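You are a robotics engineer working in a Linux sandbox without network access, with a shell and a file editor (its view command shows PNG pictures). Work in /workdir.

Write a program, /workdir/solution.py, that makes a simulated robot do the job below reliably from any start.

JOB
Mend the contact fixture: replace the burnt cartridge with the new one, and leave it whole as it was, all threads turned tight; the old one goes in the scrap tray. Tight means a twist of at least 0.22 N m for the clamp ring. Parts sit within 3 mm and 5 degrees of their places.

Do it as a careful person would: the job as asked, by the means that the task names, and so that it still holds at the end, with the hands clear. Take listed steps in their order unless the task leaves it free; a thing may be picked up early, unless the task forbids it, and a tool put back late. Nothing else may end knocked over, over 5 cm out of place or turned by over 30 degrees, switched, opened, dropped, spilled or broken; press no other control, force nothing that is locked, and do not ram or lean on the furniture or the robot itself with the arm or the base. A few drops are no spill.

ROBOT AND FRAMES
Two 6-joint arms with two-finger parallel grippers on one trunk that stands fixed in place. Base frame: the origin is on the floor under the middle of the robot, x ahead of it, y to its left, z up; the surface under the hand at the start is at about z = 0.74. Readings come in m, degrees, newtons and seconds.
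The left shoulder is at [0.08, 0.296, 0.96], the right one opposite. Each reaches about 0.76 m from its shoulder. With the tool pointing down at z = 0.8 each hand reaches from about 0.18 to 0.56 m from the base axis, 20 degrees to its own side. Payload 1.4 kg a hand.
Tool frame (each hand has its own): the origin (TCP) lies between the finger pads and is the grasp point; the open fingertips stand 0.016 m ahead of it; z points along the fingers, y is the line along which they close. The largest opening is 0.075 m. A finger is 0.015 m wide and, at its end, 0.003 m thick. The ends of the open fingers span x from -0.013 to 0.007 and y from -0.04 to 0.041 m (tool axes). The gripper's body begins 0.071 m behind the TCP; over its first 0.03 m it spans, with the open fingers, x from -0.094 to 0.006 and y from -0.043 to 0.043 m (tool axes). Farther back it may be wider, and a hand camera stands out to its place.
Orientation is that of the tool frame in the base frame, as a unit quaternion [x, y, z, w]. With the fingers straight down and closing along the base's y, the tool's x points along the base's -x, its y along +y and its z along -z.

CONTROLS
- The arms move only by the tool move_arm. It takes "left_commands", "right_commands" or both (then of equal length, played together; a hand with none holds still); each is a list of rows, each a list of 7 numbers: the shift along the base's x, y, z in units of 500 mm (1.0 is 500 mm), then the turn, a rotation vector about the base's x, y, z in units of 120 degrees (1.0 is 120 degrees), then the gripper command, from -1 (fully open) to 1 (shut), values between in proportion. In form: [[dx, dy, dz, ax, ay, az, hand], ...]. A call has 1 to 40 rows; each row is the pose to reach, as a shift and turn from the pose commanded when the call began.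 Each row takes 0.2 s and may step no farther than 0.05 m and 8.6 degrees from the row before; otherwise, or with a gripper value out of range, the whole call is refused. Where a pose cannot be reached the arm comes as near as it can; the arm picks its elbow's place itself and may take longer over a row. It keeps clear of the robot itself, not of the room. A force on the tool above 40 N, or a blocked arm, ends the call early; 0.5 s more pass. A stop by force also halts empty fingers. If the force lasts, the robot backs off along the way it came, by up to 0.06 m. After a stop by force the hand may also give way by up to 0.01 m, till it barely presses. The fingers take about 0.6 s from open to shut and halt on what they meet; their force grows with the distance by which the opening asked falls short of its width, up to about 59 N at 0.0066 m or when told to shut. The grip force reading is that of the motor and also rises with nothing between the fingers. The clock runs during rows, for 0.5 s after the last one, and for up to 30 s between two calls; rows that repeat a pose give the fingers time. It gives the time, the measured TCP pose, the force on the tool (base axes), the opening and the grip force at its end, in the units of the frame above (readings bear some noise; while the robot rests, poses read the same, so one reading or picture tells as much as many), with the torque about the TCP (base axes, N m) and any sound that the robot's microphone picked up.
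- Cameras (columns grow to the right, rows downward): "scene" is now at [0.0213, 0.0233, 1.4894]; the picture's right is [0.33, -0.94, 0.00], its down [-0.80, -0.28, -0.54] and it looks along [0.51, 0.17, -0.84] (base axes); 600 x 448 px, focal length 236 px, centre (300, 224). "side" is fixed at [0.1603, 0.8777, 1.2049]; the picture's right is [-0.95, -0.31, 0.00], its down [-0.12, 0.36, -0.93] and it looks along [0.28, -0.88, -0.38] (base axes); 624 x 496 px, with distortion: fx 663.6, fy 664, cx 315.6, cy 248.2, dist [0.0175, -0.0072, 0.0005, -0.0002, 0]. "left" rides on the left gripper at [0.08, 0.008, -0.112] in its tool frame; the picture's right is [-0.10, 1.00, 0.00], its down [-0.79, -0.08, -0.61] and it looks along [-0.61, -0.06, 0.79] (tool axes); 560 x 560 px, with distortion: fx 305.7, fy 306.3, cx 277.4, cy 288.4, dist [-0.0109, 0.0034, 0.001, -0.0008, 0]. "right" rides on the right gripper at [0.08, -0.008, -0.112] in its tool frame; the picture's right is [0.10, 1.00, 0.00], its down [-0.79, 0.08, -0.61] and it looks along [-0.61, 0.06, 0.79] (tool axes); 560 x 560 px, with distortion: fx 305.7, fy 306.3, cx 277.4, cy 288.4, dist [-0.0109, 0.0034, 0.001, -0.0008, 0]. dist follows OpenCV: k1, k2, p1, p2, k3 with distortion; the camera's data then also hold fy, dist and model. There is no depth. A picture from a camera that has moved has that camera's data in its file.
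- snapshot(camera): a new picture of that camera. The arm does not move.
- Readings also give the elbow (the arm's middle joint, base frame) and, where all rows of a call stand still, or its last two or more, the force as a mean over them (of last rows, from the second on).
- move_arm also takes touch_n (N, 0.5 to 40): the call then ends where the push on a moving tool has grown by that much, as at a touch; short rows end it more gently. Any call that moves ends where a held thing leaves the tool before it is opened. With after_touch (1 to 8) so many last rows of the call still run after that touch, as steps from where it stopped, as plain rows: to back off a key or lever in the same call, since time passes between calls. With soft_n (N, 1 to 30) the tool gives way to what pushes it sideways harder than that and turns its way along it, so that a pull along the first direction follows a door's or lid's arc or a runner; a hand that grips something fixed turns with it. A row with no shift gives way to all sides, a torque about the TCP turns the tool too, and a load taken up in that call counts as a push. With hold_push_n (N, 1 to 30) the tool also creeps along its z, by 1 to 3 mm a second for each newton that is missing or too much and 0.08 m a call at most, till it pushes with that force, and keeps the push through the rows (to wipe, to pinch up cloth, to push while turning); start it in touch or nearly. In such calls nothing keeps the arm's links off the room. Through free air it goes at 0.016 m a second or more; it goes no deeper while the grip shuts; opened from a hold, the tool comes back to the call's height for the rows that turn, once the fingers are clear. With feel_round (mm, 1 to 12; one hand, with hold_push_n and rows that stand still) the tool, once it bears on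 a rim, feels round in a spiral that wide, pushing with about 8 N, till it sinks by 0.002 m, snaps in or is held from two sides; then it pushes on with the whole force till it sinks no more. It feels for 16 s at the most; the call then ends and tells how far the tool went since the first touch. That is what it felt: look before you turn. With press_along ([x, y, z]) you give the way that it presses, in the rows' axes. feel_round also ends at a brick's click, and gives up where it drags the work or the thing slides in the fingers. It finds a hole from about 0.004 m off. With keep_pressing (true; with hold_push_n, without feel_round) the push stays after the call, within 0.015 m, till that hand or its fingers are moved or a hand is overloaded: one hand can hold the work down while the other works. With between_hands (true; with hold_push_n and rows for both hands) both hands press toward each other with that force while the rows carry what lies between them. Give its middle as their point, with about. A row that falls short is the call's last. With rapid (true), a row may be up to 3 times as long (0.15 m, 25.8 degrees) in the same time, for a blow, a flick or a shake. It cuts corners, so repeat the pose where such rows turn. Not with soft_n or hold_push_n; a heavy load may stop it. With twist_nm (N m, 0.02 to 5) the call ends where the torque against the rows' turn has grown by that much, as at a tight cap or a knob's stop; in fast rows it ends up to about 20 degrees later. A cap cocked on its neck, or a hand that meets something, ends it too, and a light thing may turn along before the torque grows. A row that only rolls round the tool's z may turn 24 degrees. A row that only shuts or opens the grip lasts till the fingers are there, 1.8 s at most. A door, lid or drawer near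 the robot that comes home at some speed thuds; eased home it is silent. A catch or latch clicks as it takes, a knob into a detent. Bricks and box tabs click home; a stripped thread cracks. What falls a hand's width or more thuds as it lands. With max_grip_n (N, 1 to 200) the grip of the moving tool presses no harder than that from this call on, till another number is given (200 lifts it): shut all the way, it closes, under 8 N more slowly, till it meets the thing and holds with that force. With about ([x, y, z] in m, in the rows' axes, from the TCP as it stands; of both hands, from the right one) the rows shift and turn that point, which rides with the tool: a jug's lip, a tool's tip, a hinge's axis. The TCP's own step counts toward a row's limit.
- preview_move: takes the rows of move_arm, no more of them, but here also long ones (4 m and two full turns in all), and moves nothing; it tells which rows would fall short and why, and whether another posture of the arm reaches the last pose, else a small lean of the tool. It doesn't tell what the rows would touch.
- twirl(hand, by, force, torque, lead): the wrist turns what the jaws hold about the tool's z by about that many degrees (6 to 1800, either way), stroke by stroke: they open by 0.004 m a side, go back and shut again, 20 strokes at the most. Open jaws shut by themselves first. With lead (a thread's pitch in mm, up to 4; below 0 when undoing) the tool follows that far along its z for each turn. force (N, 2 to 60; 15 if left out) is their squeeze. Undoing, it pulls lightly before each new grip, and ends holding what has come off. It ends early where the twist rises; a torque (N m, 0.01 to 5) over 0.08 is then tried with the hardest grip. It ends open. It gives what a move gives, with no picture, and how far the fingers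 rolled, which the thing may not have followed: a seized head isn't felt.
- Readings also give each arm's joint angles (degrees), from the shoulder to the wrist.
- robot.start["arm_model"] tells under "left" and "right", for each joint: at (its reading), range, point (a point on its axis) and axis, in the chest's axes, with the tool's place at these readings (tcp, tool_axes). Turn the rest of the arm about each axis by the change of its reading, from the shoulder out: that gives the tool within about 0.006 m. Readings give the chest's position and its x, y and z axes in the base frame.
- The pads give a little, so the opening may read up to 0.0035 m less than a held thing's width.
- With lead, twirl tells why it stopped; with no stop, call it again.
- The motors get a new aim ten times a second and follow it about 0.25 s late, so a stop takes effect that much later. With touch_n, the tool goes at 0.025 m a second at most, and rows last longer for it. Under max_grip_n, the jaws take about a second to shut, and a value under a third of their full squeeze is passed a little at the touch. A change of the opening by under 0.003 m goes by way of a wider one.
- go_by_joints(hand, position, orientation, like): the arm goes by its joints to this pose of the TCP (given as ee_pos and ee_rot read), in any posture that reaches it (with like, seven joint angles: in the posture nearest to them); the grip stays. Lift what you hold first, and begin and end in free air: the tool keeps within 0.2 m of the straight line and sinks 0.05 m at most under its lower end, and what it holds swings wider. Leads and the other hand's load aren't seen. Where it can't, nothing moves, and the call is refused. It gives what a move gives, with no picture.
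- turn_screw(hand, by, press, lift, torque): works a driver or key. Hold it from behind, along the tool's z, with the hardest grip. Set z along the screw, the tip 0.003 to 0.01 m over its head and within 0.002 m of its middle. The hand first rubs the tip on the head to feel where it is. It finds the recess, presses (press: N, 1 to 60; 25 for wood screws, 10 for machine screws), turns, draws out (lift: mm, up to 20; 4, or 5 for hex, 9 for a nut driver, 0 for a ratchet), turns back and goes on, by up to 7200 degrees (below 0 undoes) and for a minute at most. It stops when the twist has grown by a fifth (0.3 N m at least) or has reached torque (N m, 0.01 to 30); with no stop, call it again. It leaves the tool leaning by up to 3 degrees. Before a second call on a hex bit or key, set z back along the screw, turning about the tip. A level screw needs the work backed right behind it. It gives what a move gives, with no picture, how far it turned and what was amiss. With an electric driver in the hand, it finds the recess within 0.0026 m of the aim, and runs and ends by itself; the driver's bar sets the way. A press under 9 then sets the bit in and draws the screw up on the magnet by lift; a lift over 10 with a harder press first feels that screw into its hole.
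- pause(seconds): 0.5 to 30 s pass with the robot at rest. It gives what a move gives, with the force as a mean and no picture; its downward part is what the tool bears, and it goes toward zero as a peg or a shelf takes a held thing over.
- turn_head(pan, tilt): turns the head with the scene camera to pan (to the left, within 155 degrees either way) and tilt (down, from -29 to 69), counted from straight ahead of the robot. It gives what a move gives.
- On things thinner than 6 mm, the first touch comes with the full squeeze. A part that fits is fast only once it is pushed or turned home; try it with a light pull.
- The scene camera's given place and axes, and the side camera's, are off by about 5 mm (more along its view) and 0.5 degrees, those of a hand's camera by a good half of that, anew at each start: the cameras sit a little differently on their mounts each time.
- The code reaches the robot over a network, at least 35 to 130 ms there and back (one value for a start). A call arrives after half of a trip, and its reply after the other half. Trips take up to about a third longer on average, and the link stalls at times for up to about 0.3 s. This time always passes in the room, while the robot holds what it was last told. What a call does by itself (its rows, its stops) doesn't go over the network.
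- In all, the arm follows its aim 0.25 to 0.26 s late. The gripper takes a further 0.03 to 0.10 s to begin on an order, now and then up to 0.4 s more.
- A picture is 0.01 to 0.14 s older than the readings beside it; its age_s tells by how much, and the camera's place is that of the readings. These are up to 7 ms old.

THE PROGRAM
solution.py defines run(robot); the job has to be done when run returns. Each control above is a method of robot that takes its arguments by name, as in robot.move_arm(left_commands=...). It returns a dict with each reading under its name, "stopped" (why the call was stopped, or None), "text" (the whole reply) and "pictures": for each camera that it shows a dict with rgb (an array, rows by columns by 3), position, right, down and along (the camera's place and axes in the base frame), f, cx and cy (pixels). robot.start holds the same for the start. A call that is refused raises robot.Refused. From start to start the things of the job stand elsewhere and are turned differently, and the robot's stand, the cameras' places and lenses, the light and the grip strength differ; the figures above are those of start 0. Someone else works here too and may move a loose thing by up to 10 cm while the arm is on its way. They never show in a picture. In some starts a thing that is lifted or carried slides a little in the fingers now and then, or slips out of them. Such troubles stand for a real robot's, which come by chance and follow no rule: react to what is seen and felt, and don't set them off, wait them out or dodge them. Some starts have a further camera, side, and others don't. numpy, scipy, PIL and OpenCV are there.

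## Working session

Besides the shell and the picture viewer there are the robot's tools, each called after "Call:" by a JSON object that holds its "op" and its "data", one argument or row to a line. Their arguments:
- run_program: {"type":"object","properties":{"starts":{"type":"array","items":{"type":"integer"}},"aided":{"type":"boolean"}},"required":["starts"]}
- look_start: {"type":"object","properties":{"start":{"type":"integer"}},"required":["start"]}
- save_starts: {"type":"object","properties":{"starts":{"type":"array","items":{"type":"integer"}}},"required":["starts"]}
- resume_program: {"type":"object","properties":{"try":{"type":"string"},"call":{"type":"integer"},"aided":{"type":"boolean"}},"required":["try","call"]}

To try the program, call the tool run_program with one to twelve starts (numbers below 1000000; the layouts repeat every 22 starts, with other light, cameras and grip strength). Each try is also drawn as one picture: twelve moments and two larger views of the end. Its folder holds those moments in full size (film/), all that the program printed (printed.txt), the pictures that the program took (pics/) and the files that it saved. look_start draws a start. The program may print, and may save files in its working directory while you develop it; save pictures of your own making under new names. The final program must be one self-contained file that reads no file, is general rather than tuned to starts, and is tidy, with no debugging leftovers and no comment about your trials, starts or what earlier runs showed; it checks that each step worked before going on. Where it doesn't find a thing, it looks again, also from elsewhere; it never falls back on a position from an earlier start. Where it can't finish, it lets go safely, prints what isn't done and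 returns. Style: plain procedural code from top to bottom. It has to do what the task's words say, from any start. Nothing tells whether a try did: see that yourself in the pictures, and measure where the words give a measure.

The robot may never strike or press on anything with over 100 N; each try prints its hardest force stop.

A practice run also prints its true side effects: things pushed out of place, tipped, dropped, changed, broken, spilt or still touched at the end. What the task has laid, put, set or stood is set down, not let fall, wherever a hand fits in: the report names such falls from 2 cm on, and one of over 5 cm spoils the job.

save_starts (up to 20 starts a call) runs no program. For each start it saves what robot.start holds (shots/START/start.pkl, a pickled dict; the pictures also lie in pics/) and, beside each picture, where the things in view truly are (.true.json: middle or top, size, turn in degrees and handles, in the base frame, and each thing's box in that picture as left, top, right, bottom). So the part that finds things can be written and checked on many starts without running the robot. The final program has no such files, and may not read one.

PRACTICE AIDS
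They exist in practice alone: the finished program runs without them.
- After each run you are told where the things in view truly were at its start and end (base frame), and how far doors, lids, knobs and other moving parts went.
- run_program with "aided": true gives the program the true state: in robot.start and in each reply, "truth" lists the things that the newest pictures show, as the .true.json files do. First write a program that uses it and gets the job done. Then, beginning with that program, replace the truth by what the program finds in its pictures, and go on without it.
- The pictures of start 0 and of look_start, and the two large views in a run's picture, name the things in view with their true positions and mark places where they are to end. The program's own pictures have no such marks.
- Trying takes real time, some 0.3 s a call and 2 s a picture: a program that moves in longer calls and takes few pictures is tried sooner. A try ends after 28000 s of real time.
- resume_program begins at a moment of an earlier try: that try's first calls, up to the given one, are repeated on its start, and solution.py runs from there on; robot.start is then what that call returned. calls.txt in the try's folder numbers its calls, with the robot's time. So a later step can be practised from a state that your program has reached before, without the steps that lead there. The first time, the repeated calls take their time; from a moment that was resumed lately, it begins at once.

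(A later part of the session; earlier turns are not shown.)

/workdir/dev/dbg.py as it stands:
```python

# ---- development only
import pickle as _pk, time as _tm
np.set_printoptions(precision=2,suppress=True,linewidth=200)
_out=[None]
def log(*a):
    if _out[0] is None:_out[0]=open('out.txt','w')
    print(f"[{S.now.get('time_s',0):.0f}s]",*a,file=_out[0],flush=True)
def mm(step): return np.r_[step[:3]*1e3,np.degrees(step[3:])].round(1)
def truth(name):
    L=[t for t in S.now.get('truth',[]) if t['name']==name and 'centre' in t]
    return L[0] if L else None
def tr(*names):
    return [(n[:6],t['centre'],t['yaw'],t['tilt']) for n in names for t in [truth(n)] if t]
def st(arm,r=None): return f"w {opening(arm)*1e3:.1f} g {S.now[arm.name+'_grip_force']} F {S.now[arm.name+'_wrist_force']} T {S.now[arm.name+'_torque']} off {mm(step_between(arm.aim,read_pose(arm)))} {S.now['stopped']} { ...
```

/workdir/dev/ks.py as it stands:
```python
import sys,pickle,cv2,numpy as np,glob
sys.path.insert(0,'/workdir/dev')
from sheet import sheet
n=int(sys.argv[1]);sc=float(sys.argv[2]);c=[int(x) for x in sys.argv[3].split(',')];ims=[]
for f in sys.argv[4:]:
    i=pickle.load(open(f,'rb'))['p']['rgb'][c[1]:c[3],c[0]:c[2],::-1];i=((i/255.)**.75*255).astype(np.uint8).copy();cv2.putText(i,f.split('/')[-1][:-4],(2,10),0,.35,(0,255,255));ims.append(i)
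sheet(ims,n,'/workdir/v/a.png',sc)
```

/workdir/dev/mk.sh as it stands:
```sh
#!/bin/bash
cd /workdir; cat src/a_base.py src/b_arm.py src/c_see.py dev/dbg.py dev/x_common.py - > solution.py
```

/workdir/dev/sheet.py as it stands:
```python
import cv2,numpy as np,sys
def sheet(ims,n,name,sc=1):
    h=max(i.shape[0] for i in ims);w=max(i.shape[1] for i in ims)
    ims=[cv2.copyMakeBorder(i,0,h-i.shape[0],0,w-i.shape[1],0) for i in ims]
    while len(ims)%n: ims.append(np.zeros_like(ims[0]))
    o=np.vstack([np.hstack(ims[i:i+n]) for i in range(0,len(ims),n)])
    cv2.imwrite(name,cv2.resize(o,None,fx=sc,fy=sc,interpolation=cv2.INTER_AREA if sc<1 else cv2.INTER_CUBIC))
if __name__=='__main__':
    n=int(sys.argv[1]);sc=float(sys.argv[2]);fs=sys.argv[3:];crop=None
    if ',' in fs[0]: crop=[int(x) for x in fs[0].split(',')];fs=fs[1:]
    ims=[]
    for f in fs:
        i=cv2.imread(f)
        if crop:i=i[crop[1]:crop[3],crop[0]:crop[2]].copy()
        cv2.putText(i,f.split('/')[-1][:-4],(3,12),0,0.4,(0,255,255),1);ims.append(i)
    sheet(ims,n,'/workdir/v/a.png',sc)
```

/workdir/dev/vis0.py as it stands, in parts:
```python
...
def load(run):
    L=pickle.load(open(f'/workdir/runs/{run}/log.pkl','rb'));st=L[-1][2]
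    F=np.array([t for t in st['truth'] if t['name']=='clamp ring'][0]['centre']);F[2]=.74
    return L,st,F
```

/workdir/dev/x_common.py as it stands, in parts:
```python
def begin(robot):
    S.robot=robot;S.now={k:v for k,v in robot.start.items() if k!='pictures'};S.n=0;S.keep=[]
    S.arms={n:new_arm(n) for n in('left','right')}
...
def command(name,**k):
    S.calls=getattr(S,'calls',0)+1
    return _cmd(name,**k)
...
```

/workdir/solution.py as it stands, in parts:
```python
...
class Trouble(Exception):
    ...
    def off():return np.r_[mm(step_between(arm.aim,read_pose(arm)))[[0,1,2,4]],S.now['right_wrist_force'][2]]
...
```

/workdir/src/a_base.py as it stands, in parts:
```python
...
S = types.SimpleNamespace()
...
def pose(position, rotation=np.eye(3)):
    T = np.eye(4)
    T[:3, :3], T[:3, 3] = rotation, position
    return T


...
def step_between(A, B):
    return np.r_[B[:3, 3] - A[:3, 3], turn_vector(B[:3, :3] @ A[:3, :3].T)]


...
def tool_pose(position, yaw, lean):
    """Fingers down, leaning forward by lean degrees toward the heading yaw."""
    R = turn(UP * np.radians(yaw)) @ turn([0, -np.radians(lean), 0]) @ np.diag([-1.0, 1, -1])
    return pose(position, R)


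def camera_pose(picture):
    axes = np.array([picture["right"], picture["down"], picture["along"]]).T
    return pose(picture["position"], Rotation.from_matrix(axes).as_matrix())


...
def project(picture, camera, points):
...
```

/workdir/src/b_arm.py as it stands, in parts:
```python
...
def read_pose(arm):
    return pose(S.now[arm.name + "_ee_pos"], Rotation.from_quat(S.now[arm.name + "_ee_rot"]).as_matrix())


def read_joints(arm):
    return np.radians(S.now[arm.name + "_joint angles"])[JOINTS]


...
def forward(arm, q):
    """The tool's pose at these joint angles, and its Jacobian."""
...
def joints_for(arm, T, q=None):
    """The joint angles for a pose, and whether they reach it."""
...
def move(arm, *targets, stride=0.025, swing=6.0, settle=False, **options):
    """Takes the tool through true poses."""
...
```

View /workdir/start0/pics/000_scene.png

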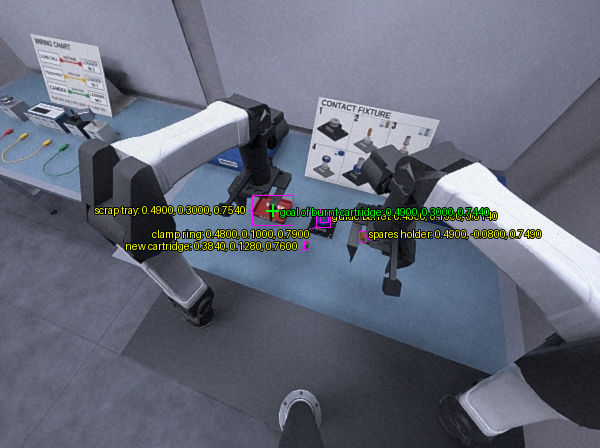

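```bash
cd /workdir; cat solution.py | tail -60; ls runs/007_start1 runs/008_start1 runs/009_start1; cat runs/007_start1/out.txt | cut -c1-220 | tail -90
```

```text
def tr(*names):
    return [(n[:6],t['centre'],t['yaw'],t['tilt']) for n in names for t in [truth(n)] if t]
def st(arm,r=None): return f"w {opening(arm)*1e3:.1f} g {S.now[arm.name+'_grip_force']} F {S.now[arm.name+'_wrist_force']} T {S.now[arm.name+'_torque']} off {mm(step_between(arm.aim,read_pose(arm)))} {S.now['stopped']} {[(k,v) for k,v in (r or {}).items() if 'sound' in k or 'hear' in k]}"
def begin(robot):
    S.robot=robot;S.now={k:v for k,v in robot.start.items() if k!='pictures'};S.n=0;S.keep=[]
    S.arms={n:new_arm(n) for n in('left','right')}
def snap(arm,tag=''):
    p=command('snapshot',camera=arm.name)['pictures'][arm.name];return p
def keep(arm,p,tag,**k):
    S.n+=1;_pk.dump(dict(tag=tag,p={a:b for a,b in p.items() if a!='smooth'},now=dict(S.now),mount=arm.mount,T=true_pose(arm),fix=S.fix,h=arm.name,**k),open(f'k{S.n:03d}_{tag}.pkl','wb'))
def look(arm,tag='l',reach=12,cyl=((.0245,.04,.061),(.014,.03,.1)),held=None):
    p=snap(arm);reading=camera_pose(p)@inverse(arm.given_mount);T=true_pose(arm,reading)
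    def hidden(P,cam):
        h=behind_gripper(arm,p,project(p,cam,P))
        for c in cyl:h|=behind_cylinder(P,cam[:3,3],np.eye(4),*c)
        if held:h|=behind_cylinder(P,cam[:3,3],pose((cam@inverse(arm.mount))[:3,3]),*held)
        return h
    cam,n,sh=fit_fixture(p,inverse(S.fix)@T@arm.mount,hidden,reach)
    seen=S.fix@cam@inverse(arm.mount)
    log('look',tag,n,round(sh,2),'corr',mm(step_between(T,seen)))
    if n>50 and sh>.6:learn_errors(arm,reading,seen)
    keep(arm,p,tag);return p
def setup(robot):
    begin(robot);F=np.array(truth('clamp ring')['centre']);F[2]=.74;S.fix=pose(F)
    arm=S.arms['right' if F[1]<=0 else 'left'];other=S.arms['left' if F[1]<=0 else 'right']
    move(other,tool_pose([.3,other.side*.3,1.],0,10))
    yaw=np.degrees(np.arctan2(*(F-arm.points[0])[1::-1]))
    move(arm,tool_pose(F+UP*.16-level(yaw)*.15,yaw,0),settle=True)
    arm.mount,sh=fit_mount(arm,snap(arm));log('mount',mm(step_between(arm.given_mount,arm.mount)),sh)
    for dy,z,back in((0,.15,.03),(30,.13,.02),(-30,.13,.02),(0,.125,0)):
        T=tool_pose(F+UP*z-level(yaw+dy)*back,yaw+dy,22);move(arm,T,settle=True);log(st(arm));look(arm,reach=50)
    return F,arm,other,yaw
def servo(arm,T,n=3,**k):
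    for i in range(n):
        move(arm,T,settle=True);look(arm,**k);e=step_between(T,true_pose(arm));log('  err',mm(e),st(arm))
        if abs(e[:3]).max()<.0006:break
_cmd=command
def command(name,**k):
    S.calls=getattr(S,'calls',0)+1
    return _cmd(name,**k)
def ckpt(name,**k):
    d={a:b for a,b in vars(S).items() if a!='robot'};_pk.dump((d,k),open(f'ck_{name}.pkl','wb'));log('CKPT',name,S.calls)
def restore(robot,path):
    d,k=_pk.load(open(path,'rb'));vars(S).update(d);S.robot=robot;return k
def run(robot):
    k=restore(robot,'/workdir/runs/008_start1/ck_out.pkl');F,yaw,arm=k['F'],k['yaw'],S.arms[k['h']]
    def off():return np.r_[mm(step_between(arm.aim,read_pose(arm)))[[0,1,2,4]],S.now['right_wrist_force'][2]]
    T=tool_pose(F+UP*.15-level(yaw)*.02,yaw,22);move(arm,T);log(off())
    for i in range(3):command('pause',seconds=1);log('pause',off())
    for size in(0,1,2,3):
        for d in(-.03,.03,-.03,.03):
            A=shifted(arm.aim,UP*d);play(arm,between(arm.aim,A,.01)+(shaken(arm,A,size) if size else []));log(size,d,off())
    for d in(-.002,.002):
        o=[]
        for i in range(10):play(arm,[shifted(arm.aim,UP*d)]);o.append(off())
        log(d,'\n',np.array(o).T)
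    for d in(-.001,.001):
        o=[]
        for i in range(10):play(arm,[shifted(arm.aim,level(yaw+90)*d)]);o.append(off())
        log(d,'\n',np.array(o).T[:3])
runs/007_start1:
calls.txt
ck_barrel.pkl
ck_free.pkl
ck_up.pkl
film
film.png
k001_l.pkl
k002_l.pkl
k003_l.pkl
k004_l.pkl
k005_l.pkl
k006_l.pkl
k007_l.pkl
k008_pulled.pkl
k009_pulled.pkl
k010_pulled.pkl
k011_pulled.pkl
k012_pulled.pkl
k013_pulled.pkl
k014_pulled.pkl
k015_up0.pkl
k016_up.pkl
k017_up.pkl
k018_carry.pkl
k019_low.pkl
k020_down.pkl
k021_let.pkl
k022_ringdown.pkl
k023_l.pkl
k024_l.pkl
k025_l.pkl
out.txt
pics
printed.txt
solution.py

runs/008_start1:
calls.txt
ck_old.pkl
ck_out.pkl
film
film.png
k026_o.pkl
k027_grip.pkl
k028_up.pkl
k029_o.pkl
k030_up.pkl
k031_o.pkl
k032_up.pkl
k033_o.pkl
k034_low.pkl
k035_let.pkl
k036_bdown.pkl
k037_old.pkl
k038_l.pkl
k039_l.pkl
k040_l.pkl
k041_o.pkl
k042_grip.pkl
k043_up.pkl
k044_o.pkl
k045_up.pkl
k046_o.pkl
k047_up.pkl
k048_o.pkl
k049_socket.pkl
k050_osock.pkl
k051_osock.pkl
out.txt
pics
printed.txt
solution.py

runs/009_start1:
calls.txt
film
film.png
out.txt
pics
printed.txt
solution.py
[7s] mount [-0.9  1.8 -0.2  0.2 -0.  -0.2] 1.0
[11s] w 75.0 g 0.0 F [0.3, 0.5, 0.4] T [0.01, 0.01, 0.01] off [ 0.6 -0.6 -0.2 -0.   0.1  0.2] None []
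[11s] look l 150 1.0 corr [ 1.2 -4.6 -2.1 -2.7  0.4 -0.5]
[16s] w 75.0 g 0.1 F [-0.1, 0.2, 0.1] T [0.03, -0.01, 0.02] off [-0.7 -0.6 -1.1 -0.1  0.1 -0. ] None []
[16s] look l 149 0.99 corr [ 0.3  0.7  0.2 -0.5  0.  -0. ]
[22s] w 75.0 g 0.0 F [-0.4, 0.6, 1.1] T [0.0, 0.02, 0.02] off [-1.6 -0.8 -2.3 -0.   0.4  0. ] None []
[22s] look l 168 1.0 corr [ 0.4 -1.  -0.7  0.4  0.   0.1]
[26s] w 75.0 g 0.0 F [-0.5, -0.5, -0.8] T [0.0, 0.01, 0.0] off [-2.  -0.6 -2.3 -0.2  0.5 -0.1] None []
[26s] look l 148 0.99 corr [-0.7 -0.  -0.   0.1 -0.  -0. ]
[31s] look l 151 0.97 corr [ 1.2  0.9 -0.1 -0.   0.2  0.2]
[31s]   err [ 1.9  1.   1.7 -0.1  0.1  0.3] w 75.0 g 0.0 F [-0.5, -0.4, -0.8] T [-0.01, 0.0, -0.02] off [ 0.7  0.2  1.9 -0.  -0.2  0.1] None []
[35s] look l 147 0.95 corr [ 0.1 -0.3  0.3 -0.  -0.1 -0.1]
[35s]   err [-1.1 -1.1 -2.   0.   0.2 -0.1] w 75.0 g 0.0 F [-1.1, -0.5, -0.3] T [0.0, 0.01, 0.03] off [-1.2 -0.8 -2.2  0.   0.3  0.1] None []
[38s] look l 148 0.95 corr [-0.3  0.6  0.   0.   0.   0.1]
[38s]   err [-0.1  1.1  0.7  0.1  0.1  0.2] w 75.0 g 0.1 F [-0.2, 0.0, -0.6] T [0.0, 0.0, 0.03] off [0.2 0.5 0.7 0.1 0.1 0.1] None []
[130s] 7 pull 0.9 w 44.5 g 22.3 F [-1.0, 0.3, -3.4] T [0.02, -0.11, -0.03] off [ 0.6  0.7 -7.7 -0.2 -0.  -0.1] None []
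[130s] look pulled 107 0.97 corr [-0.6 -0.2 -0.9 -0.2 -0.3 -0.1]
[130s] [('clamp ', [0.48, -0.05, 0.794], -15.0, 0), ('guide ', [0.48, -0.05, 0.814], -90.0, 0)]
[144s] 8 pull 0.9 w 44.5 g 21.4 F [-0.2, 1.4, -3.5] T [0.05, 0.19, -0.04] off [-0.1  2.  -5.   0.4 -0.4 -0.3] None []
[144s] look pulled 110 0.99 corr [-0.3  0.2  0.5  0.  -0.2 -0.1]
[144s] [('clamp ', [0.48, -0.05, 0.794], 85.0, 0), ('guide ', [0.48, -0.05, 0.814], -90.0, 0)]
[159s] 9 pull 1.3 w 44.1 g 22.0 F [0.9, 1.6, -4.2] T [0.01, -0.11, -0.09] off [-0.   1.3 -6.   0.5 -0.4 -0.3] None []
[159s] look pulled 110 0.98 corr [ 0.1  0.4 -0.2 -0.1  0.2  0.1]
[159s] [('clamp ', [0.48, -0.05, 0.795], -176.0, 0), ('guide ', [0.48, -0.05, 0.814], -90.0, 0)]
[173s] 10 pull 3.0 w 44.5 g 22.5 F [0.3, 0.3, -1.4] T [0.0, -0.03, 0.04] off [-0.2  1.5 -2.8  0.  -0.1 -0.3] None []
[173s] look pulled 109 0.98 corr [-0.1 -0.7  0.5  0.1  0.1 -0. ]
[173s] [('clamp ', [0.48, -0.05, 0.797], -76.0, 0), ('guide ', [0.48, -0.05, 0.814], -90.0, 0)]
[187s] 11 pull 2.5 w 43.9 g 21.5 F [-1.2, 0.1, -0.8] T [0.01, -0.03, -0.04] off [-0.6  0.3 -4.2 -0.2 -0.1 -0.1] None []
[187s] look pulled 110 0.99 corr [ 0.   0.4 -0.2 -0.1 -0.1  0. ]
[187s] [('clamp ', [0.48, -0.05, 0.797], 23.0, 0), ('guide ', [0.48, -0.05, 0.814], -90.0, 0)]
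[201s] 12 pull 2.9 w 44.5 g 20.8 F [-1.2, 0.2, -2.1] T [0.08, -0.09, 0.05] off [-0.5  0.5 -4.7  0.   0.1 -0.1] None []
[201s] look pulled 112 1.0 corr [-0.2  0.2 -0.5  0.   0.1  0. ]
[201s] [('clamp ', [0.479, -0.051, 0.798], 124.0, 0), ('guide ', [0.48, -0.051, 0.814], -90.0, 0)]
[216s] 13 pull 4.2 w 43.9 g 20.4 F [-1.1, -0.6, -1.0] T [0.0, -0.02, 0.01] off [-0.1  1.  -2.2  0.1  0.2 -0.4] None []
[216s] look pulled 110 0.98 corr [-0.1  0.4  0.3 -0.1  0.  -0. ]
[216s] [('clamp ', [0.48, -0.051, 0.799], -135.0, 0), ('guide ', [0.48, -0.05, 0.814], -90.0, 0)]
[216s] CKPT free 91
[219s] look up0 140 0.94 corr [ 1.3 -2.1  0.9  0.2  0.4 -0.1]
[219s] [('clamp ', [0.479, -0.051, 0.802], 176.0, 1), ('guide ', [0.48, -0.051, 0.814], -90.0, 0)] w 43.9 g 20.2 F [-0.1, -0.3, -0.1] T [0.02, 0.0, 0.01] off [-0.   1.1 -3.   0.3  0.3  0.4] None []
[221s] look up 143 0.96 corr [-0.1 -0.3 -0.8  0.1 -0.1  0. ]
[221s] [('clamp ', [0.479, -0.05, 0.816], 175.0, 0), ('guide ', [0.479, -0.051, 0.814], -90.0, 0)] w 43.9 g 20.4 F [4.1, 2.2, 0.1] T [0.0, 0.04, 0.03] off [ 0.8  0.4 -5.4  0.2  0.2  0.1] None []
[224s] look up 148 0.99 corr [-0.8  0.8 -0.3  0.  -0.2  0.1]
[224s] [('clamp ', [0.475, -0.051, 0.85], 175.0, 1), ('guide ', [0.479, -0.051, 0.814], -90.0, 0)] w 43.9 g 20.6 F [-1.6, -0.6, -2.3] T [0.05, -0.03, 0.01] off [-2.7 -1.2 -7.1 -0.1  0.7  0.1] None []
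[224s] CKPT up 100
[227s] look carry 57 0.48 corr [ 7.7 -0.4 -0.6  1.   2.1  0.9]
[231s] look low 72 0.92 corr [ 0.2 -0.5  2.1 -0.   0.4  0.1]
[231s] [('clamp ', [0.377, -0.122, 0.762], 175.0, 1)] w 43.9 g 20.8 F [-0.1, 0.2, -1.3] T [0.0, -0.03, 0.01] off [-2.4 -1.3 -1.7 -0.1  0.4  0. ] None []
[234s] down time_s: 233.8
left_ee_pos: [0.3, 0.2997, 0.9996]
left_ee_rot: [0.0, 0.996, 0.001, 0.085]
left_wrist_force: [-0.5, -0.2, 0.6]
left_torque: [-0.03, 0.03, 0.01]
left_gripper_width: 0.075
left_grip_force: [ 380.12 -120.27  758.22] w 43.9 g 20.7 F [0.8, -0.5, 0.2] T [0.01, 0.02, -0.01] off [0. 0. 0. 0. 0. 0.] stopped in row 9 (right hand): the force on the tool changed by as much as was asked; the commande
[234s] look down 66 0.92 corr [-0.8 -0.   1.5 -0.5  0.1 -0.1]
[234s] [('clamp ', [0.379, -0.12, 0.75], 175.0, 0)]
[236s] look let 118 0.85 corr [ 1.8  0.6 -1.7  0.4 -0.4  0.2]
[236s] [('clamp ', [0.38, -0.121, 0.749], 176.0, 0)]
[237s] look ringdown 141 0.97 corr [-0.4 -0.8 -0.6  0.1 -0.  -0.1]
[245s] look l 148 0.96 corr [-0.5 -0.1  0.5 -0.   0.  -0.1]
[245s]   err [-1.8 -0.7 -1.3 -0.2 -0.2 -0.4] w 69.9 g 0.0 F [0.8, 0.0, -0.7] T [0.03, 0.02, 0.04] off [-1.3 -0.6 -1.9 -0.1 -0.2 -0.3] None []
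[248s] look l 150 0.97 corr [-0.2  0.2  0.1  0.  -0.   0.1]
[248s]   err [-0.7  0.1 -0.2  0.  -0.2  0.1] w 69.9 g 0.0 F [0.0, 0.6, 0.4] T [0.03, 0.01, 0.0] off [-0.5 -0.1 -0.3 -0.  -0.1 -0. ] None []
[251s] look l 150 0.97 corr [ 0.4 -0.2 -0.  -0.   0.  -0. ]
[251s]   err [-0.4  0.4 -1.7 -0.1 -0.4 -0.1] w 69.9 g 0.0 F [-0.1, 0.0, -0.6] T [0.03, -0.03, 0.05] off [-0.8  0.6 -1.7 -0.1 -0.4 -0.1] None []
[251s] CKPT barrel 119
```

```bash
cd /workdir; python dev/ks.py 4 0.7 0,0,560,560 runs/007_start1/k001_l.pkl runs/007_start1/k007_l.pkl runs/007_start1/k008_pulled.pkl runs/007_start1/k017_up.pkl runs/007_start1/k022_ringdown.pkl runs/008_start1/k027_grip.pkl runs/008_start1/k030_up.pkl runs/008_start1/k036_bdown.pkl runs/008_start1/k037_old.pkl runs/008_start1/k042_grip.pkl runs/008_start1/k045_up.pkl runs/008_start1/k049_socket.pkl
```

```text
(no output)
```

View /workdir/v/a.png

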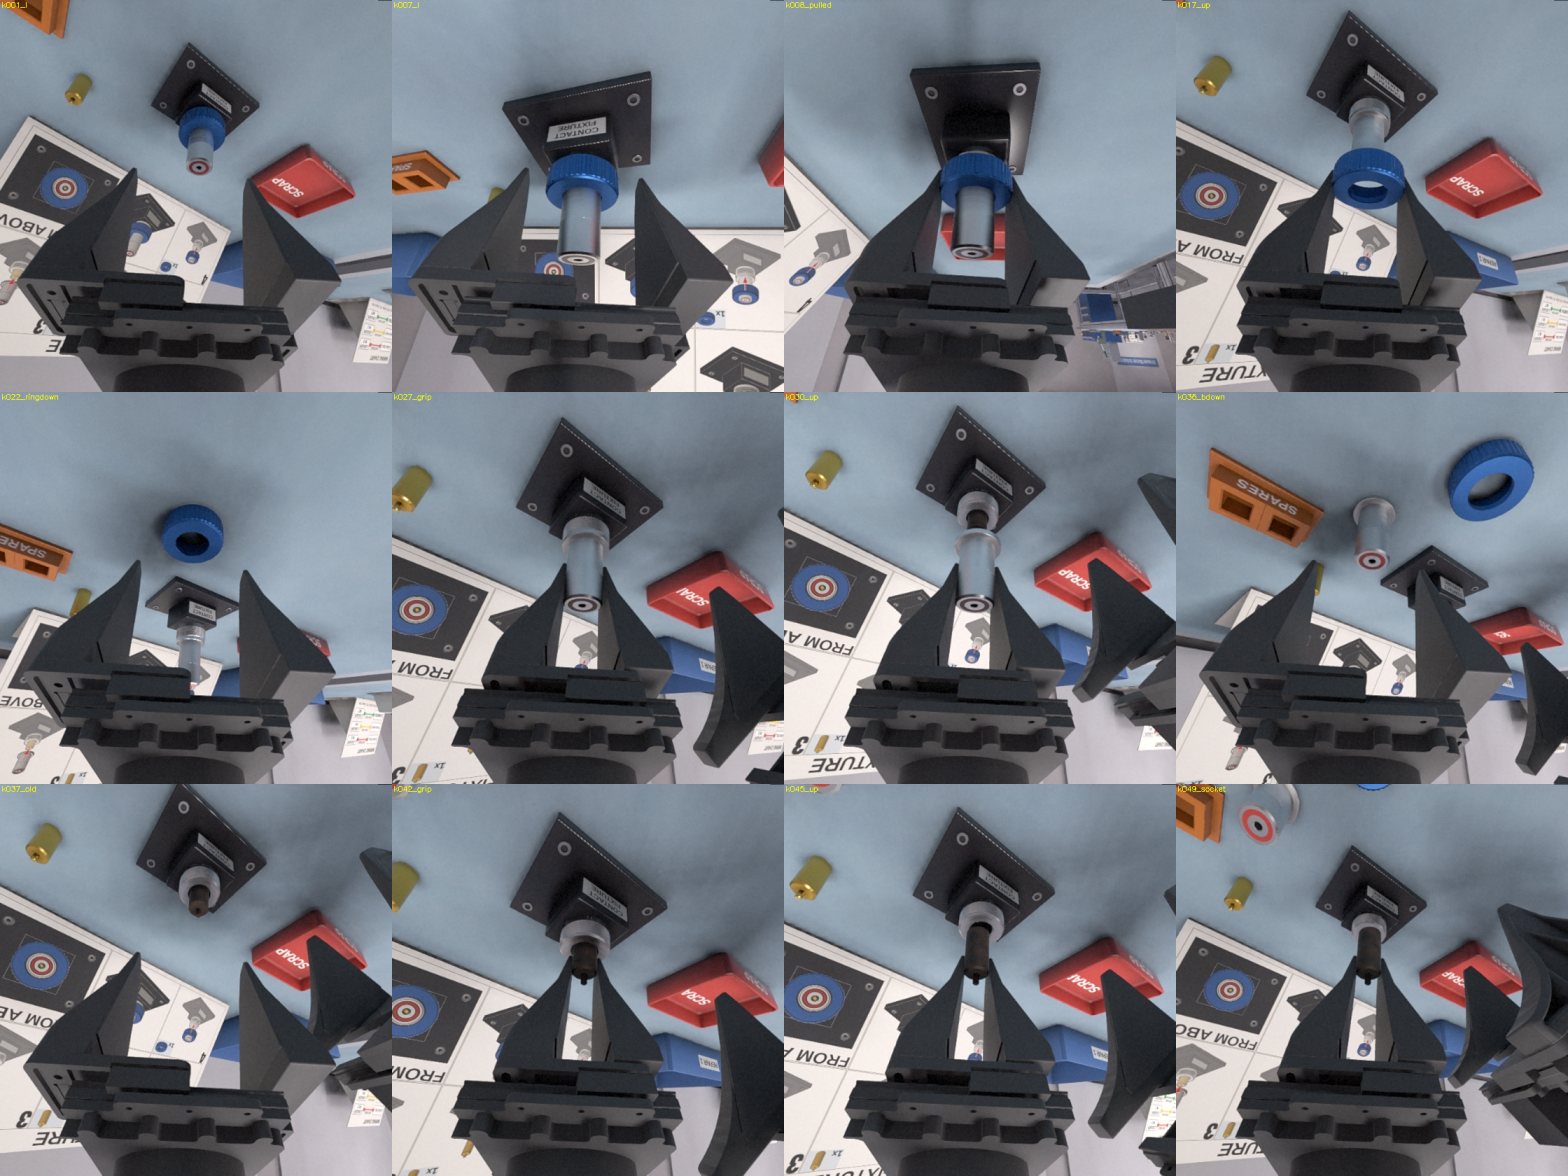

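```bash
cd /workdir
ls shots/1 shots/1/pics; python - <<'E'
import json,glob
for s in range(22):
    d={}
    for f in glob.glob(f'/workdir/shots/{s}/**/*.true.json',recursive=True):
        j=json.load(open(f))
        L=j if isinstance(j,list) else j.get('things',j)
        for t in L:
            if 'centre' in t: d[t['name']]=t
    if s==1: print({k:(v['centre'],v['size'],v['yaw']) for k,v in d.items()})
    g=lambda n:d[n]['centre'][:2] if n in d else None
    print(s,g('clamp ring'),'new',g('new cartridge'),'hold',g('spares holder'),'tray',g('scrap tray'),[ (k,v['centre']) for k,v in d.items() if k not in('clamp ring','new cartridge','spares holder','scrap tray','guide barrel','burnt cartridge')])
E
```

```text
shots/1:
pics
start.pkl

shots/1/pics:
000_left.json
000_left.png
000_left.true.json
000_right.json
000_right.png
000_right.true.json
000_scene.json
000_scene.png
000_scene.true.json
000_side.json
000_side.png
000_side.true.json
0 [0.48, 0.1] new [0.384, 0.128] hold [0.49, -0.08] tray [0.49, 0.3] []
{'new cartridge': ([0.541, -0.167, 0.76], [0.016, 0.016, 0.041], 122.0), 'guide barrel': ([0.48, -0.05, 0.814], [0.033, 0.033, 0.048], -90.0), 'clamp ring': ([0.48, -0.05, 0.79], [0.045, 0.045, 0.017], -90.0), 'scrap tray': ([0.49, 0.15, 0.754], [0.13, 0.1, 0.028], -90.0), 'spares holder': ([0.49, -0.23, 0.749], [0.076, 0.042, 0.018], -90.0)}
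1 [0.48, -0.05] new [0.541, -0.167] hold [0.49, -0.23] tray [0.49, 0.15] []
2 [0.48, 0.0] new [0.388, -0.041] hold [0.49, -0.18] tray [0.49, 0.2] []
3 [0.48, -0.05] new [0.391, -0.169] hold [0.49, -0.23] tray [0.49, 0.15] []
4 [0.48, 0.1] new [0.321, 0.039] hold [0.49, -0.08] tray [0.49, 0.3] []
5 [0.48, -0.1] new [0.488, -0.011] hold [0.49, -0.28] tray [0.49, 0.1] []
6 [0.48, 0.05] new [0.486, -0.207] hold [0.49, -0.13] tray [0.49, 0.25] []
7 [0.48, -0.1] new [0.513, -0.186] hold [0.49, -0.28] tray [0.49, 0.1] []
8 [0.48, 0.05] new [0.583, -0.069] hold [0.49, -0.13] tray [0.49, 0.25] []
9 [0.48, 0.1] new [0.401, -0.005] hold [0.49, -0.08] tray [0.49, 0.3] []
10 [0.48, -0.1] new [0.555, -0.269] hold [0.49, -0.28] tray [0.49, 0.1] []
11 [0.48, -0.05] new [0.564, -0.057] hold [0.49, -0.23] tray [0.49, 0.15] []
12 [0.48, 0.05] new [0.422, -0.235] hold [0.49, -0.13] tray [0.49, 0.25] []
13 [0.48, -0.1] new [0.413, -0.131] hold [0.49, -0.28] tray [0.49, 0.1] []
14 [0.48, -0.05] new [0.43, -0.297] hold [0.49, -0.23] tray [0.49, 0.15] []
15 [0.48, 0.0] new [0.421, -0.118] hold [0.49, -0.18] tray [0.49, 0.2] []
16 [0.48, -0.05] new [0.422, -0.268] hold [0.49, -0.23] tray [0.49, 0.15] []
17 [0.48, 0.05] new [0.314, -0.003] hold [0.49, -0.13] tray [0.49, 0.25] []
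18 [0.53, 0.1] new [0.408, 0.035] hold [0.54, -0.08] tray [0.54, 0.3] []
19 [0.48, -0.1] new [0.561, 0.0] hold [0.49, -0.28] tray [0.49, 0.1] []
20 [0.48, -0.05] new [0.555, -0.22] hold [0.49, -0.23] tray [0.49, 0.15] []
21 [0.48, 0.1] new [0.553, 0.168] hold [0.49, -0.08] tray [0.49, 0.3] []
```

```bash
cd /workdir; python dev/sheet.py 5 1.3 190,70,450,290 $(for s in 0 1 2 3 4 5 6 7 8 9 10 11 12 13 14 15 16 17 18 19 20 21; do ls shots/$s/pics/*scene.png; done)
```

```text
(no output)
```

View /workdir/v/a.png

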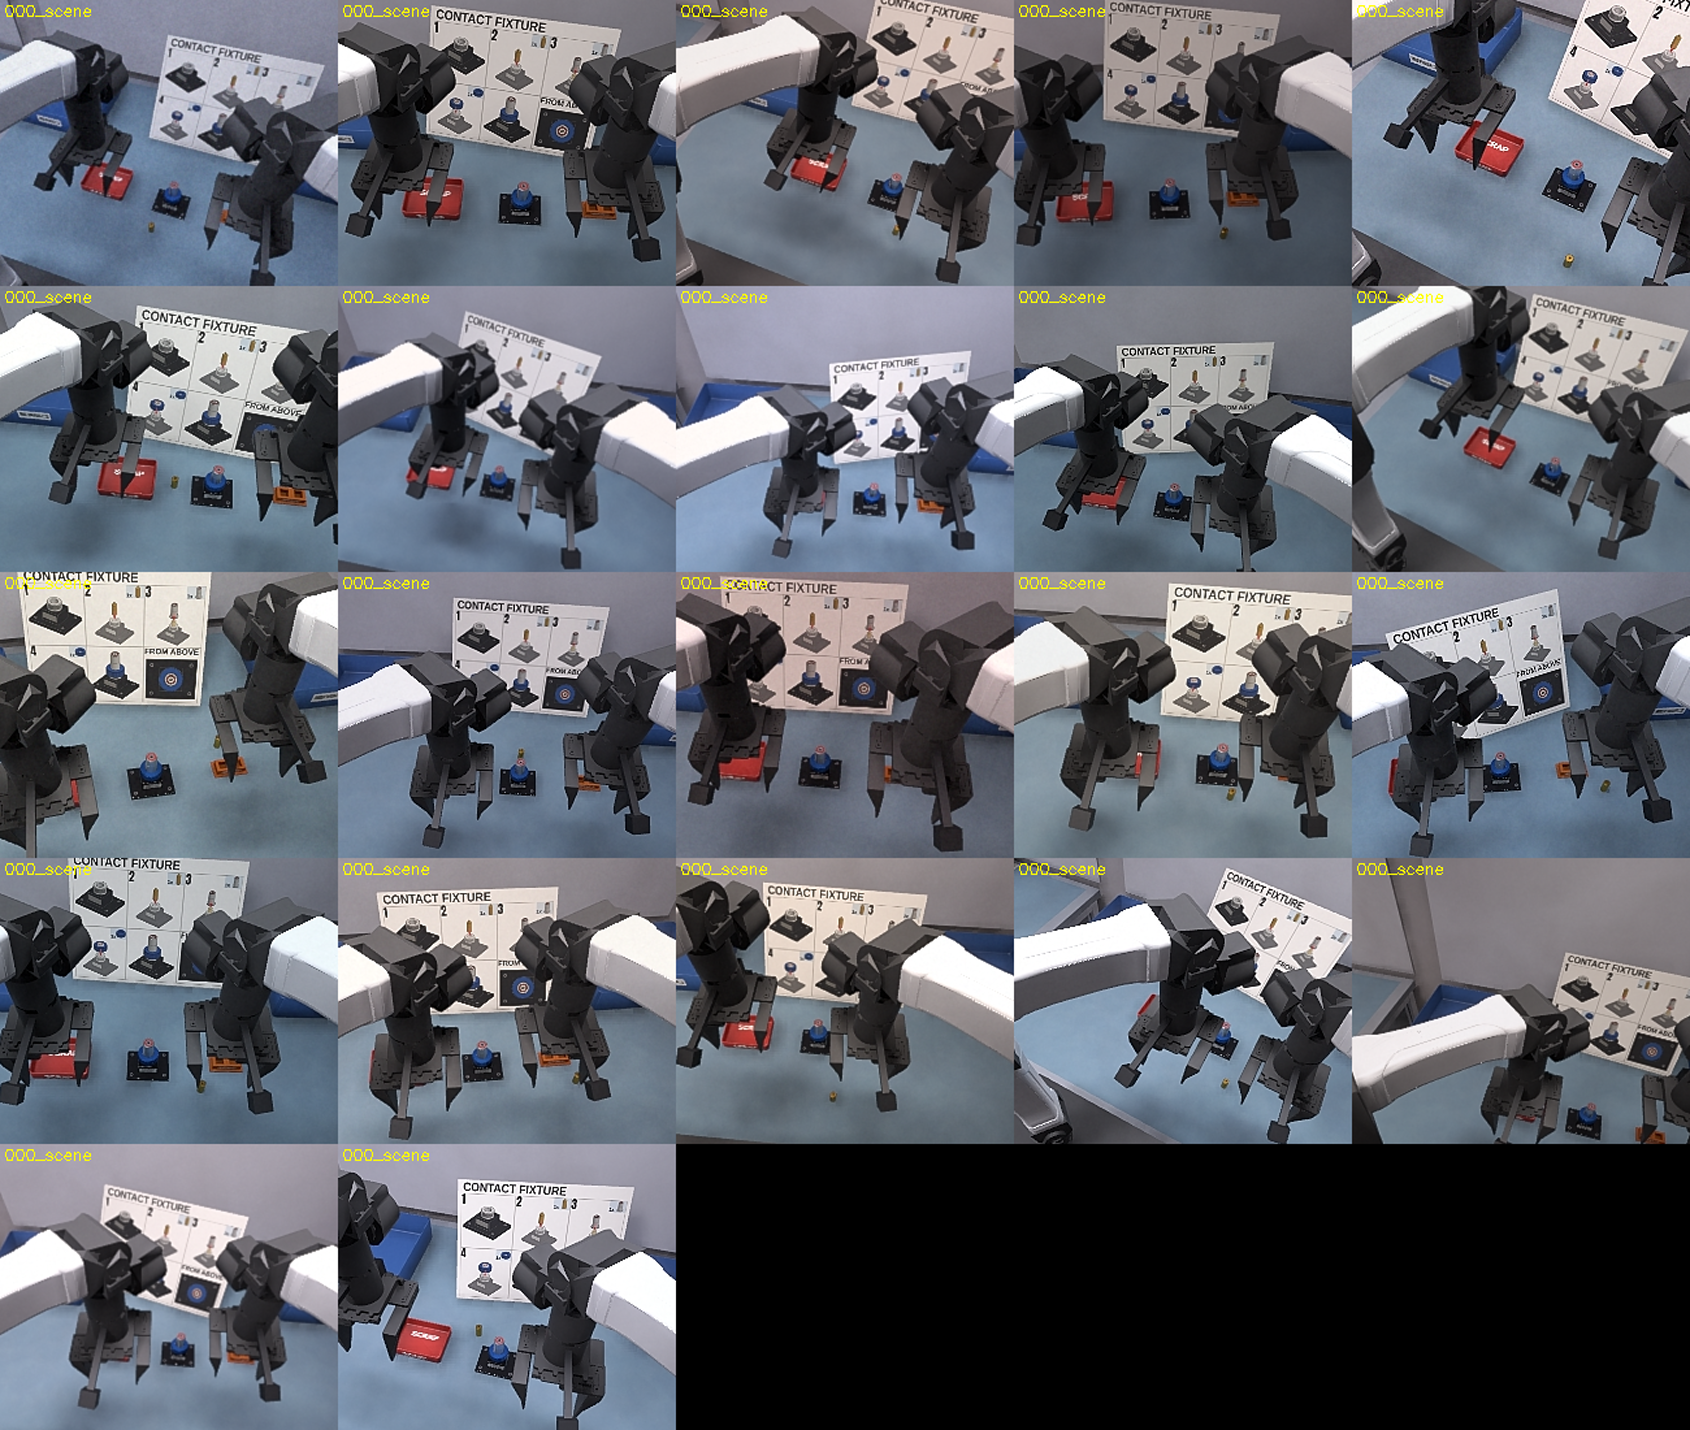

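```bash
cd /workdir; cat > /tmp/col.py <<'E'
exec(open('/workdir/dev/off.py').read())
import json
rows={}
crops=[]
for s in range(40):
    st=pickle.load(open(f'/workdir/shots/{s}/start.pkl','rb'))
    for c in('left','right','scene'):
        p=st['pictures'][c];cam=camera_pose(p);rgb=p['rgb'].astype(float)
        j=json.load(open(f'/workdir/shots/{s}/pics/000_{c}.true.json'));L=j if isinstance(j,list) else j.get('things',j)
        g=np.stack(np.meshgrid(np.arange(.33,.56,.01),np.arange(-.35,.35,.01),[.74]),-1).reshape(-1,3)
        u=project(p,cam,g);ok=(u>0).all(1)&(u[:,0]<rgb.shape[1]-1)&(u[:,1]<rgb.shape[0]-1)
        px=rgb[u[ok,1].astype(int),u[ok,0].astype(int)];px=px[px.sum(1)>np.percentile(px.sum(1),40)]
        mat=np.median(px,0)
        if c!='scene':rows.setdefault('mat',[]).append(mat)
        for t in L:
            if 'box' not in t: 
                k=[a for a in t if 'box' in a]
                if not k:continue
                t['box']=t[k[0]]
            if c=='scene':continue
            x0,y0,x1,y1=[int(v) for v in t['box']];q=rgb[max(y0,0):y1+1,max(x0,0):x1+1].reshape(-1,3)
            if len(q)<20:continue
            n=np.log((q+8)/(mat+8));a=n[:,0]-n[:,1];b=n[:,1]-n[:,2]
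            key={'new cartridge':b,'clamp ring':-a-b,'scrap tray':a,'spares holder':a+b,'guide barrel':a}.get(t['name'])
            if key is None:continue
            m=key>=np.percentile(key,97 if 'barrel' in t['name'] else 75)
            rows.setdefault(t['name'],[]).append([np.median(a[m]),np.median(b[m]),np.median(n[m].mean(1))])
for k,v in rows.items():
    v=np.array(v);print(k,len(v));print(np.percentile(v,[0,10,25,50,75,90,100],axis=0).T)
print(L[0])
E
python /tmp/col.py
```

```text
mat 80
[[ 91.   106.   115.   122.5  137.25 150.2  162.  ]
 [106.   126.   135.   144.   160.25 172.4  196.  ]
 [122.   142.5  152.   163.5  183.25 198.5  239.  ]]
new cartridge 72
[[ 0.14  0.2   0.21  0.24  0.33  0.37  0.39]
 [ 0.35  0.7   0.76  0.78  0.81  0.84  0.88]
 [-1.02 -0.81 -0.75 -0.7  -0.62 -0.51 -0.06]]
scrap tray 80
[[ 1.04  1.17  1.2   1.25  1.29  1.31  1.34]
 [ 0.11  0.14  0.15  0.16  0.17  0.17  0.19]
 [-0.9  -0.84 -0.81 -0.77 -0.66 -0.51 -0.45]]
spares holder 79
[[ 0.62  0.78  0.8   0.83  0.84  0.86  0.89]
 [ 0.48  0.84  0.88  0.91  0.94  0.96  1.07]
 [-1.3  -1.18 -1.13 -1.05 -0.98 -0.87 -0.6 ]]
guide barrel 49
[[ 0.1   0.18  0.63  0.69  0.75  0.81  0.92]
 [ 0.    0.04  0.05  0.06  0.07  0.08  0.09]
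 [-1.5  -0.56 -0.35 -0.29 -0.21 -0.17 -0.01]]
clamp ring 66
[[-0.66 -0.61 -0.59 -0.58 -0.54 -0.46 -0.14]
 [-0.57 -0.56 -0.55 -0.53 -0.52 -0.49 -0.33]
 [-1.19 -1.16 -1.12 -1.04 -0.96 -0.86 -0.72]]
{'name': 'new cartridge', 'centre': [0.314, -0.003, 0.76], 'size': [0.016, 0.016, 0.041], 'yaw': 128.0, 'tilt': 0, 'foot_top_z': [0.74, 0.781], 'box': [317, 254, 323, 262]}
```

```bash
cd /workdir; cat runs/009_start1/out.txt | cut -c1-200; cat runs/008_start1/out.txt | cut -c1-230 | head -70; python - <<'E'
import pickle
k=pickle.load(open('/workdir/runs/008_start1/k030_up.pkl','rb'));print({a:b for a,b in k['p'].items() if a!='rgb'});print({a:b for a,b in k['now'].items() if a not in('arm_model','truth','text')})
E
```

```text
[317s] [ 0.4 -1.7 -4.2  0.4 -1.9]
[319s] pause [ 0.2 -1.5 -4.7  0.4 -0.5]
[320s] pause [ 0.1 -1.5 -4.6  0.4 -0.9]
[322s] pause [ 0.1 -1.5 -4.6  0.4 -0.8]
[324s] 0 -0.03 [-0.3 -1.5  1.1  0.2  0.6]
[325s] 0 0.03 [-1.9 -2.8 -8.4  0.9 -1.2]
[327s] 0 -0.03 [-0.7 -2.1  1.2  0.2  0.7]
[328s] 0 0.03 [-1.9 -2.3 -8.5  1.  -1.3]
[332s] 1 -0.03 [-0.6 -0.8 -0.8  0.5 -1.1]
[335s] 1 0.03 [-1.  -0.5 -3.4  0.5  0.6]
[339s] 1 -0.03 [-1.  -1.7 -2.6  0.6  0.1]
[343s] 1 0.03 [-1.2 -1.5 -2.1  0.6  0.2]
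[346s] 2 -0.03 [-1.1 -3.2 -2.2  0.6 -1.4]
[350s] 2 0.03 [-0.9 -1.5 -5.1  0.6  0.6]
[354s] 2 -0.03 [-1.5 -2.4 -3.8  0.6  0.1]
[357s] 2 0.03 [-1.3 -1.1 -4.2  0.5 -0.4]
[255s] 0.8421052631578947
[260s] w 75.0 g 0.0 F [0.0, 1.0, -0.6] T [0.04, -0.01, 0.0] off [-0.5  0.1 -0.8  0.5  0.2 -0.1] None []
[260s] look o 120 0.83 corr [ 3.4  5.7 -4.   3.3 -0.9 -2.9]
[264s] w 23.7 g 22.2 F [-0.2, 0.7, 0.5] T [-0.03, -0.01, -0.02] off [-0.7  0.  -1.4 -0.1 -0.4 -0.1] None []
[264s] look grip 149 0.97 corr [-0.1 -0.1 -0.2  0.  -0.  -0. ]
[266s] look up 151 0.98 corr [-0.2 -0.1 -0.7  0.   0.   0. ]
[266s] look o 128 0.88 corr [-0.1 -0.1 -0.   0.   0.   0.1]
[266s] [('guide ', [0.478, -0.05, 0.826], -90.0, 1), ('burnt ', [0.479, -0.05, 0.795], -90.0, 4)] w 23.7 g 22.3 F [2.9, 0.6, -1.8] T [0.03, -0.03, 0.05] off [-0.9 -0.1 -8.9 -0.4 -0.  -0.2] None []
[270s] look up 152 0.99 corr [-0.6  0.5  0.2  0.  -0.1  0. ]
[270s] look o 126 0.87 corr [-0.   0.   0.2  0.1  0.   0. ]
[270s] [('guide ', [0.475, -0.051, 0.849], -90.0, 1), ('burnt ', [0.48, -0.05, 0.794], -90.0, 0)] w 23.7 g 22.5 F [0.2, -0.4, -1.6] T [-0.01, 0.04, -0.01] off [-3.9 -1.6 -6.9 -0.6  0.7 -0.2] None []
[274s] look up 151 0.98 corr [ 0.1 -0.8  0.   0.1 -0.1 -0. ]
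[274s] look o 125 0.86 corr [-0.2 -0.  -0.1  0.  -0.   0. ]
[274s] [('guide ', [0.476, -0.053, 0.863], -90.0, 1), ('burnt ', [0.48, -0.05, 0.794], -90.0, 0)] w 23.7 g 22.7 F [0.4, 0.5, -0.6] T [-0.01, -0.04, -0.01] off [-3.3 -2.7 -8.  -0.6  0.7 -0.2] None []
[274s] {'name': 'burnt cartridge', 'centre': [0.48, -0.05, 0.794], 'size': [0.016, 0.016, 0.041], 'yaw': -90.0, 'tilt': 0, 'foot_top_z': [0.774, 0.815]} {'name': 'guide barrel', 'centre': [0.476, -0.053, 0.863], 'size': [0.033, 0.
[281s] look low 104 0.95 corr [ 0.3  2.   1.1 -0.2  0.4 -0.1]
[284s] w 23.7 g 22.6 F [0.8, 0.1, 2.0] T [0.0, 0.01, 0.02] off [0. 0. 0. 0. 0. 0.] stopped in row 9 (right hand): the force on the tool changed by as much as was asked; the commanded pose now lies on the row's line, as far along a
[285s] look let 84 0.92 corr [ 0.3  1.2 -0.3  0.1 -0.3  0.1]
[285s] [('guide ', [0.448, -0.159, 0.764], -90.0, 0)]
[287s] look bdown 137 0.95 corr [-0.3 -0.5 -0.4 -0.1  0.   0.1]
[290s] look old 147 0.99 corr [-0.  -2.5  0.4  0.2 -0.2 -0.2]
[294s] look l 146 0.95 corr [ 0.2  0.2 -0.4 -0.1  0.2  0.1]
[294s]   err [ 2.3  1.7  0.   0.3 -0.3  0.6] w 70.2 g 0.0 F [0.0, 0.8, 0.6] T [0.02, -0.02, 0.0] off [ 2.1  1.5  0.5  0.4 -0.5  0.4] None []
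[297s] look l 146 0.95 corr [ 0.2  0.1  0.  -0.1  0.  -0.1]
[297s]   err [ 2.9  1.7  0.6  0.2 -0.6  0.2] w 70.2 g 0.1 F [0.6, 0.2, 0.0] T [-0.01, 0.03, 0.01] off [ 2.7  1.6  0.7  0.3 -0.7  0.3] None []
[301s] look l 145 0.94 corr [-0.3  0.4  0.3  0.   0.   0.1]
[301s]   err [ 1.8  1.2  0.3  0.2 -0.7  0.4] w 70.2 g 0.0 F [-0.7, -0.4, -0.6] T [0.01, -0.02, -0.02] off [ 2.   0.8  0.1  0.2 -0.7  0.3] None []
[301s] look o 119 0.82 corr [ 0.2  0.1  0.  -0.  -0.  -0. ]
[301s] CKPT old 152
[304s] w 15.6 g 3.7 F [4.3, 1.9, 0.7] T [0.01, 0.08, -0.02] off [0. 0. 0. 0. 0. 0.] stopped in row 1 (right hand): the held thing left the tool; the commanded pose is now the measured one []
[304s] look grip 148 0.97 corr [-0.5  0.7 -0.2  0.  -0.   0. ]
[306s] look up 149 0.97 corr [ 0.   0.3 -0.2 -0.1 -0.   0.1]
[306s] look o 122 0.84 corr [ 0.2  0.1 -0.1 -0.   0.  -0. ]
[306s] [('burnt ', [0.48, -0.05, 0.801], -90.0, 1)] w 15.0 g 21.6 F [-1.0, -0.2, -1.4] T [0.0, -0.08, -0.01] off [ 2.5  0.8 -6.7  0.4 -0.3  0.1] None []
[310s] look up 146 0.95 corr [ 0.5 -0.9 -0.   0.1 -0.  -0.2]
[310s] look o 126 0.87 corr [-0.   0.1 -0.2 -0.  -0.  -0. ]
[310s] [('burnt ', [0.477, -0.054, 0.819], -91.0, 1)] w 15.0 g 21.6 F [0.1, 0.2, 0.7] T [0.0, 0.01, -0.05] off [-0.2 -2.  -4.1  0.1  0.4 -0.3] None []
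[315s] look up 150 0.97 corr [-0.5 -0.1  0.   0.  -0.1  0.1]
[315s] look o 126 0.87 corr [ 0.1 -0.   0.1  0.   0.   0. ]
[315s] [('burnt ', [0.475, -0.053, 0.834], -90.0, 2)] w 15.0 g 21.5 F [0.9, 0.8, -0.7] T [0.01, -0.01, 0.0] off [-1.1 -2.1 -3.9 -0.2  0.6 -0.1] None []
[315s] CKPT out 163
[317s] look socket 139 0.9 corr [-0.3  1.3 -0.4 -0.1  0.   0.1]
[324s] look osock 137 0.96 corr [ 0.2 -1.1  0.  -0.2 -0.1 -0. ]
[329s] look osock 149 0.97 corr [-1.2  2.1  0.4 -0.  -0.1  0.2]
{'position': array([ 0.379 , -0.1158,  0.933 ]), 'right': array([-0.5925,  0.8056, -0.0044]), 'down': array([0.3912, 0.2925, 0.8726]), 'along': array([ 0.7042,  0.5153, -0.4885]), 'f': 305.7, 'cx': 277.4, 'cy': 288.4, 'fy': 306.3, 'dist': array([-0.0109,  0.0034,  0.001 , -0.0008,  0.    ]), 'model': 'radial', 'age_s': 0.041}
{'stopped': None, 'time_s': 270.3, 'left_ee_pos': [0.4058, 0.0381, 0.8143], 'left_ee_rot': [0.399, 0.852, -0.142, 0.307], 'left_wrist_force': [-1.4, -0.3, -0.4], 'left_torque': [0.01, 0.0, 0.02], 'left_gripper_width': 0.075, 'left_grip_force': 0.0, 'left_joint angles': [34.7, 25.1, 0.0, 121.2, -4.9, 80.4, -12.0], 'left_elbow': [0.1691, 0.225, 1.199], 'right_ee_pos': [0.4741, -0.0465, 0.862], 'right_ee_rot': [-0.26, 0.945, 0.069, 0.187], 'right_wrist_force': [0.2, -0.4, -1.6], 'right_torque': [-0.01, 0.04, -0.01], 'right_gripper_width': 0.0237, 'right_grip_force': 22.5, 'right_joint angles': [30.8, 39.5, 0.0, 78.7, 38.8, 88.1, 0.5], 'right_elbow': [0.2219, -0.204, 1.1641], 'chest position': [0.0001, 0.0, 0.96], 'chest axes': [[1.0, 0.0, 0.0], [0.0, 1.0, 0.0], [0.0, 0.0, 1.0]], 'head pan, tilt': [4.0, 57.3], "left joints allow a turn about the tool's z of": [110.0, -130.0], "right joints allow a turn about the tool's z of": [120.0, -120.0], 'taken': '', 'left_mean force': [-0.22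, 0.01, 0.05], 'right_mean force': [-0.18, -0.22, 0.01], 'stopped in row 9 (right hand)': "the force on the tool changed by as much as was asked; the commanded pose now lies on the row's line, as far along as the tool got"}
```

```bash
cd /workdir; dev/mk.sh <<'E'
def run(robot):
    begin(robot);F=np.array(truth('clamp ring')['centre']);F[2]=.74;S.fix=pose(F)
    rng=np.random.default_rng(1);A=list(S.arms.values());Q={};D=[]
    for arm in A:
        P=np.array([.47,arm.side*.13,.88]);yaw=np.degrees(np.arctan2(*(P-arm.points[0])[1::-1]))
        T=tool_pose(P,yaw,25);move(arm,T);Q[arm.name]=joints_for(arm,arm.aim)[0];arm.q0=Q[arm.name].copy()
    for i in range(130):
        sc=[.15,.4,1.][i%3] if i<90 else .1
        if i>=90 and i%10==0:sg={a.name:rng.choice([-1,1],6) for a in A}
        k={}
        for arm in A:
            q=Q[arm.name];dq=np.radians(sc)*(rng.normal(size=6) if i<90 else sg[arm.name]*1.5)-(.1*(q-arm.q0) if i<90 else 0)
            T=forward(arm,q+dq)[0];s=step_between(arm.aim,T);arm.aim=T;Q[arm.name]=q+dq
            row=[*map(float,s[:3]/.5),*map(float,np.degrees(s[3:])/120),-1];k[arm.name+'_commands']=[row,row]
        r=command('move_arm',**k)
        D.append({a.name:(Q[a.name].copy(),joints_for(a,read_pose(a),Q[a.name])[0],read_joints(a),a.aim,read_pose(a),r[a.name+'_wrist_force'],r[a.name+'_torque']) for a in A})
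    _pk.dump(D,open('fr.pkl','wb'));log('done',r['text'])
E
```

```text
(no output)
```

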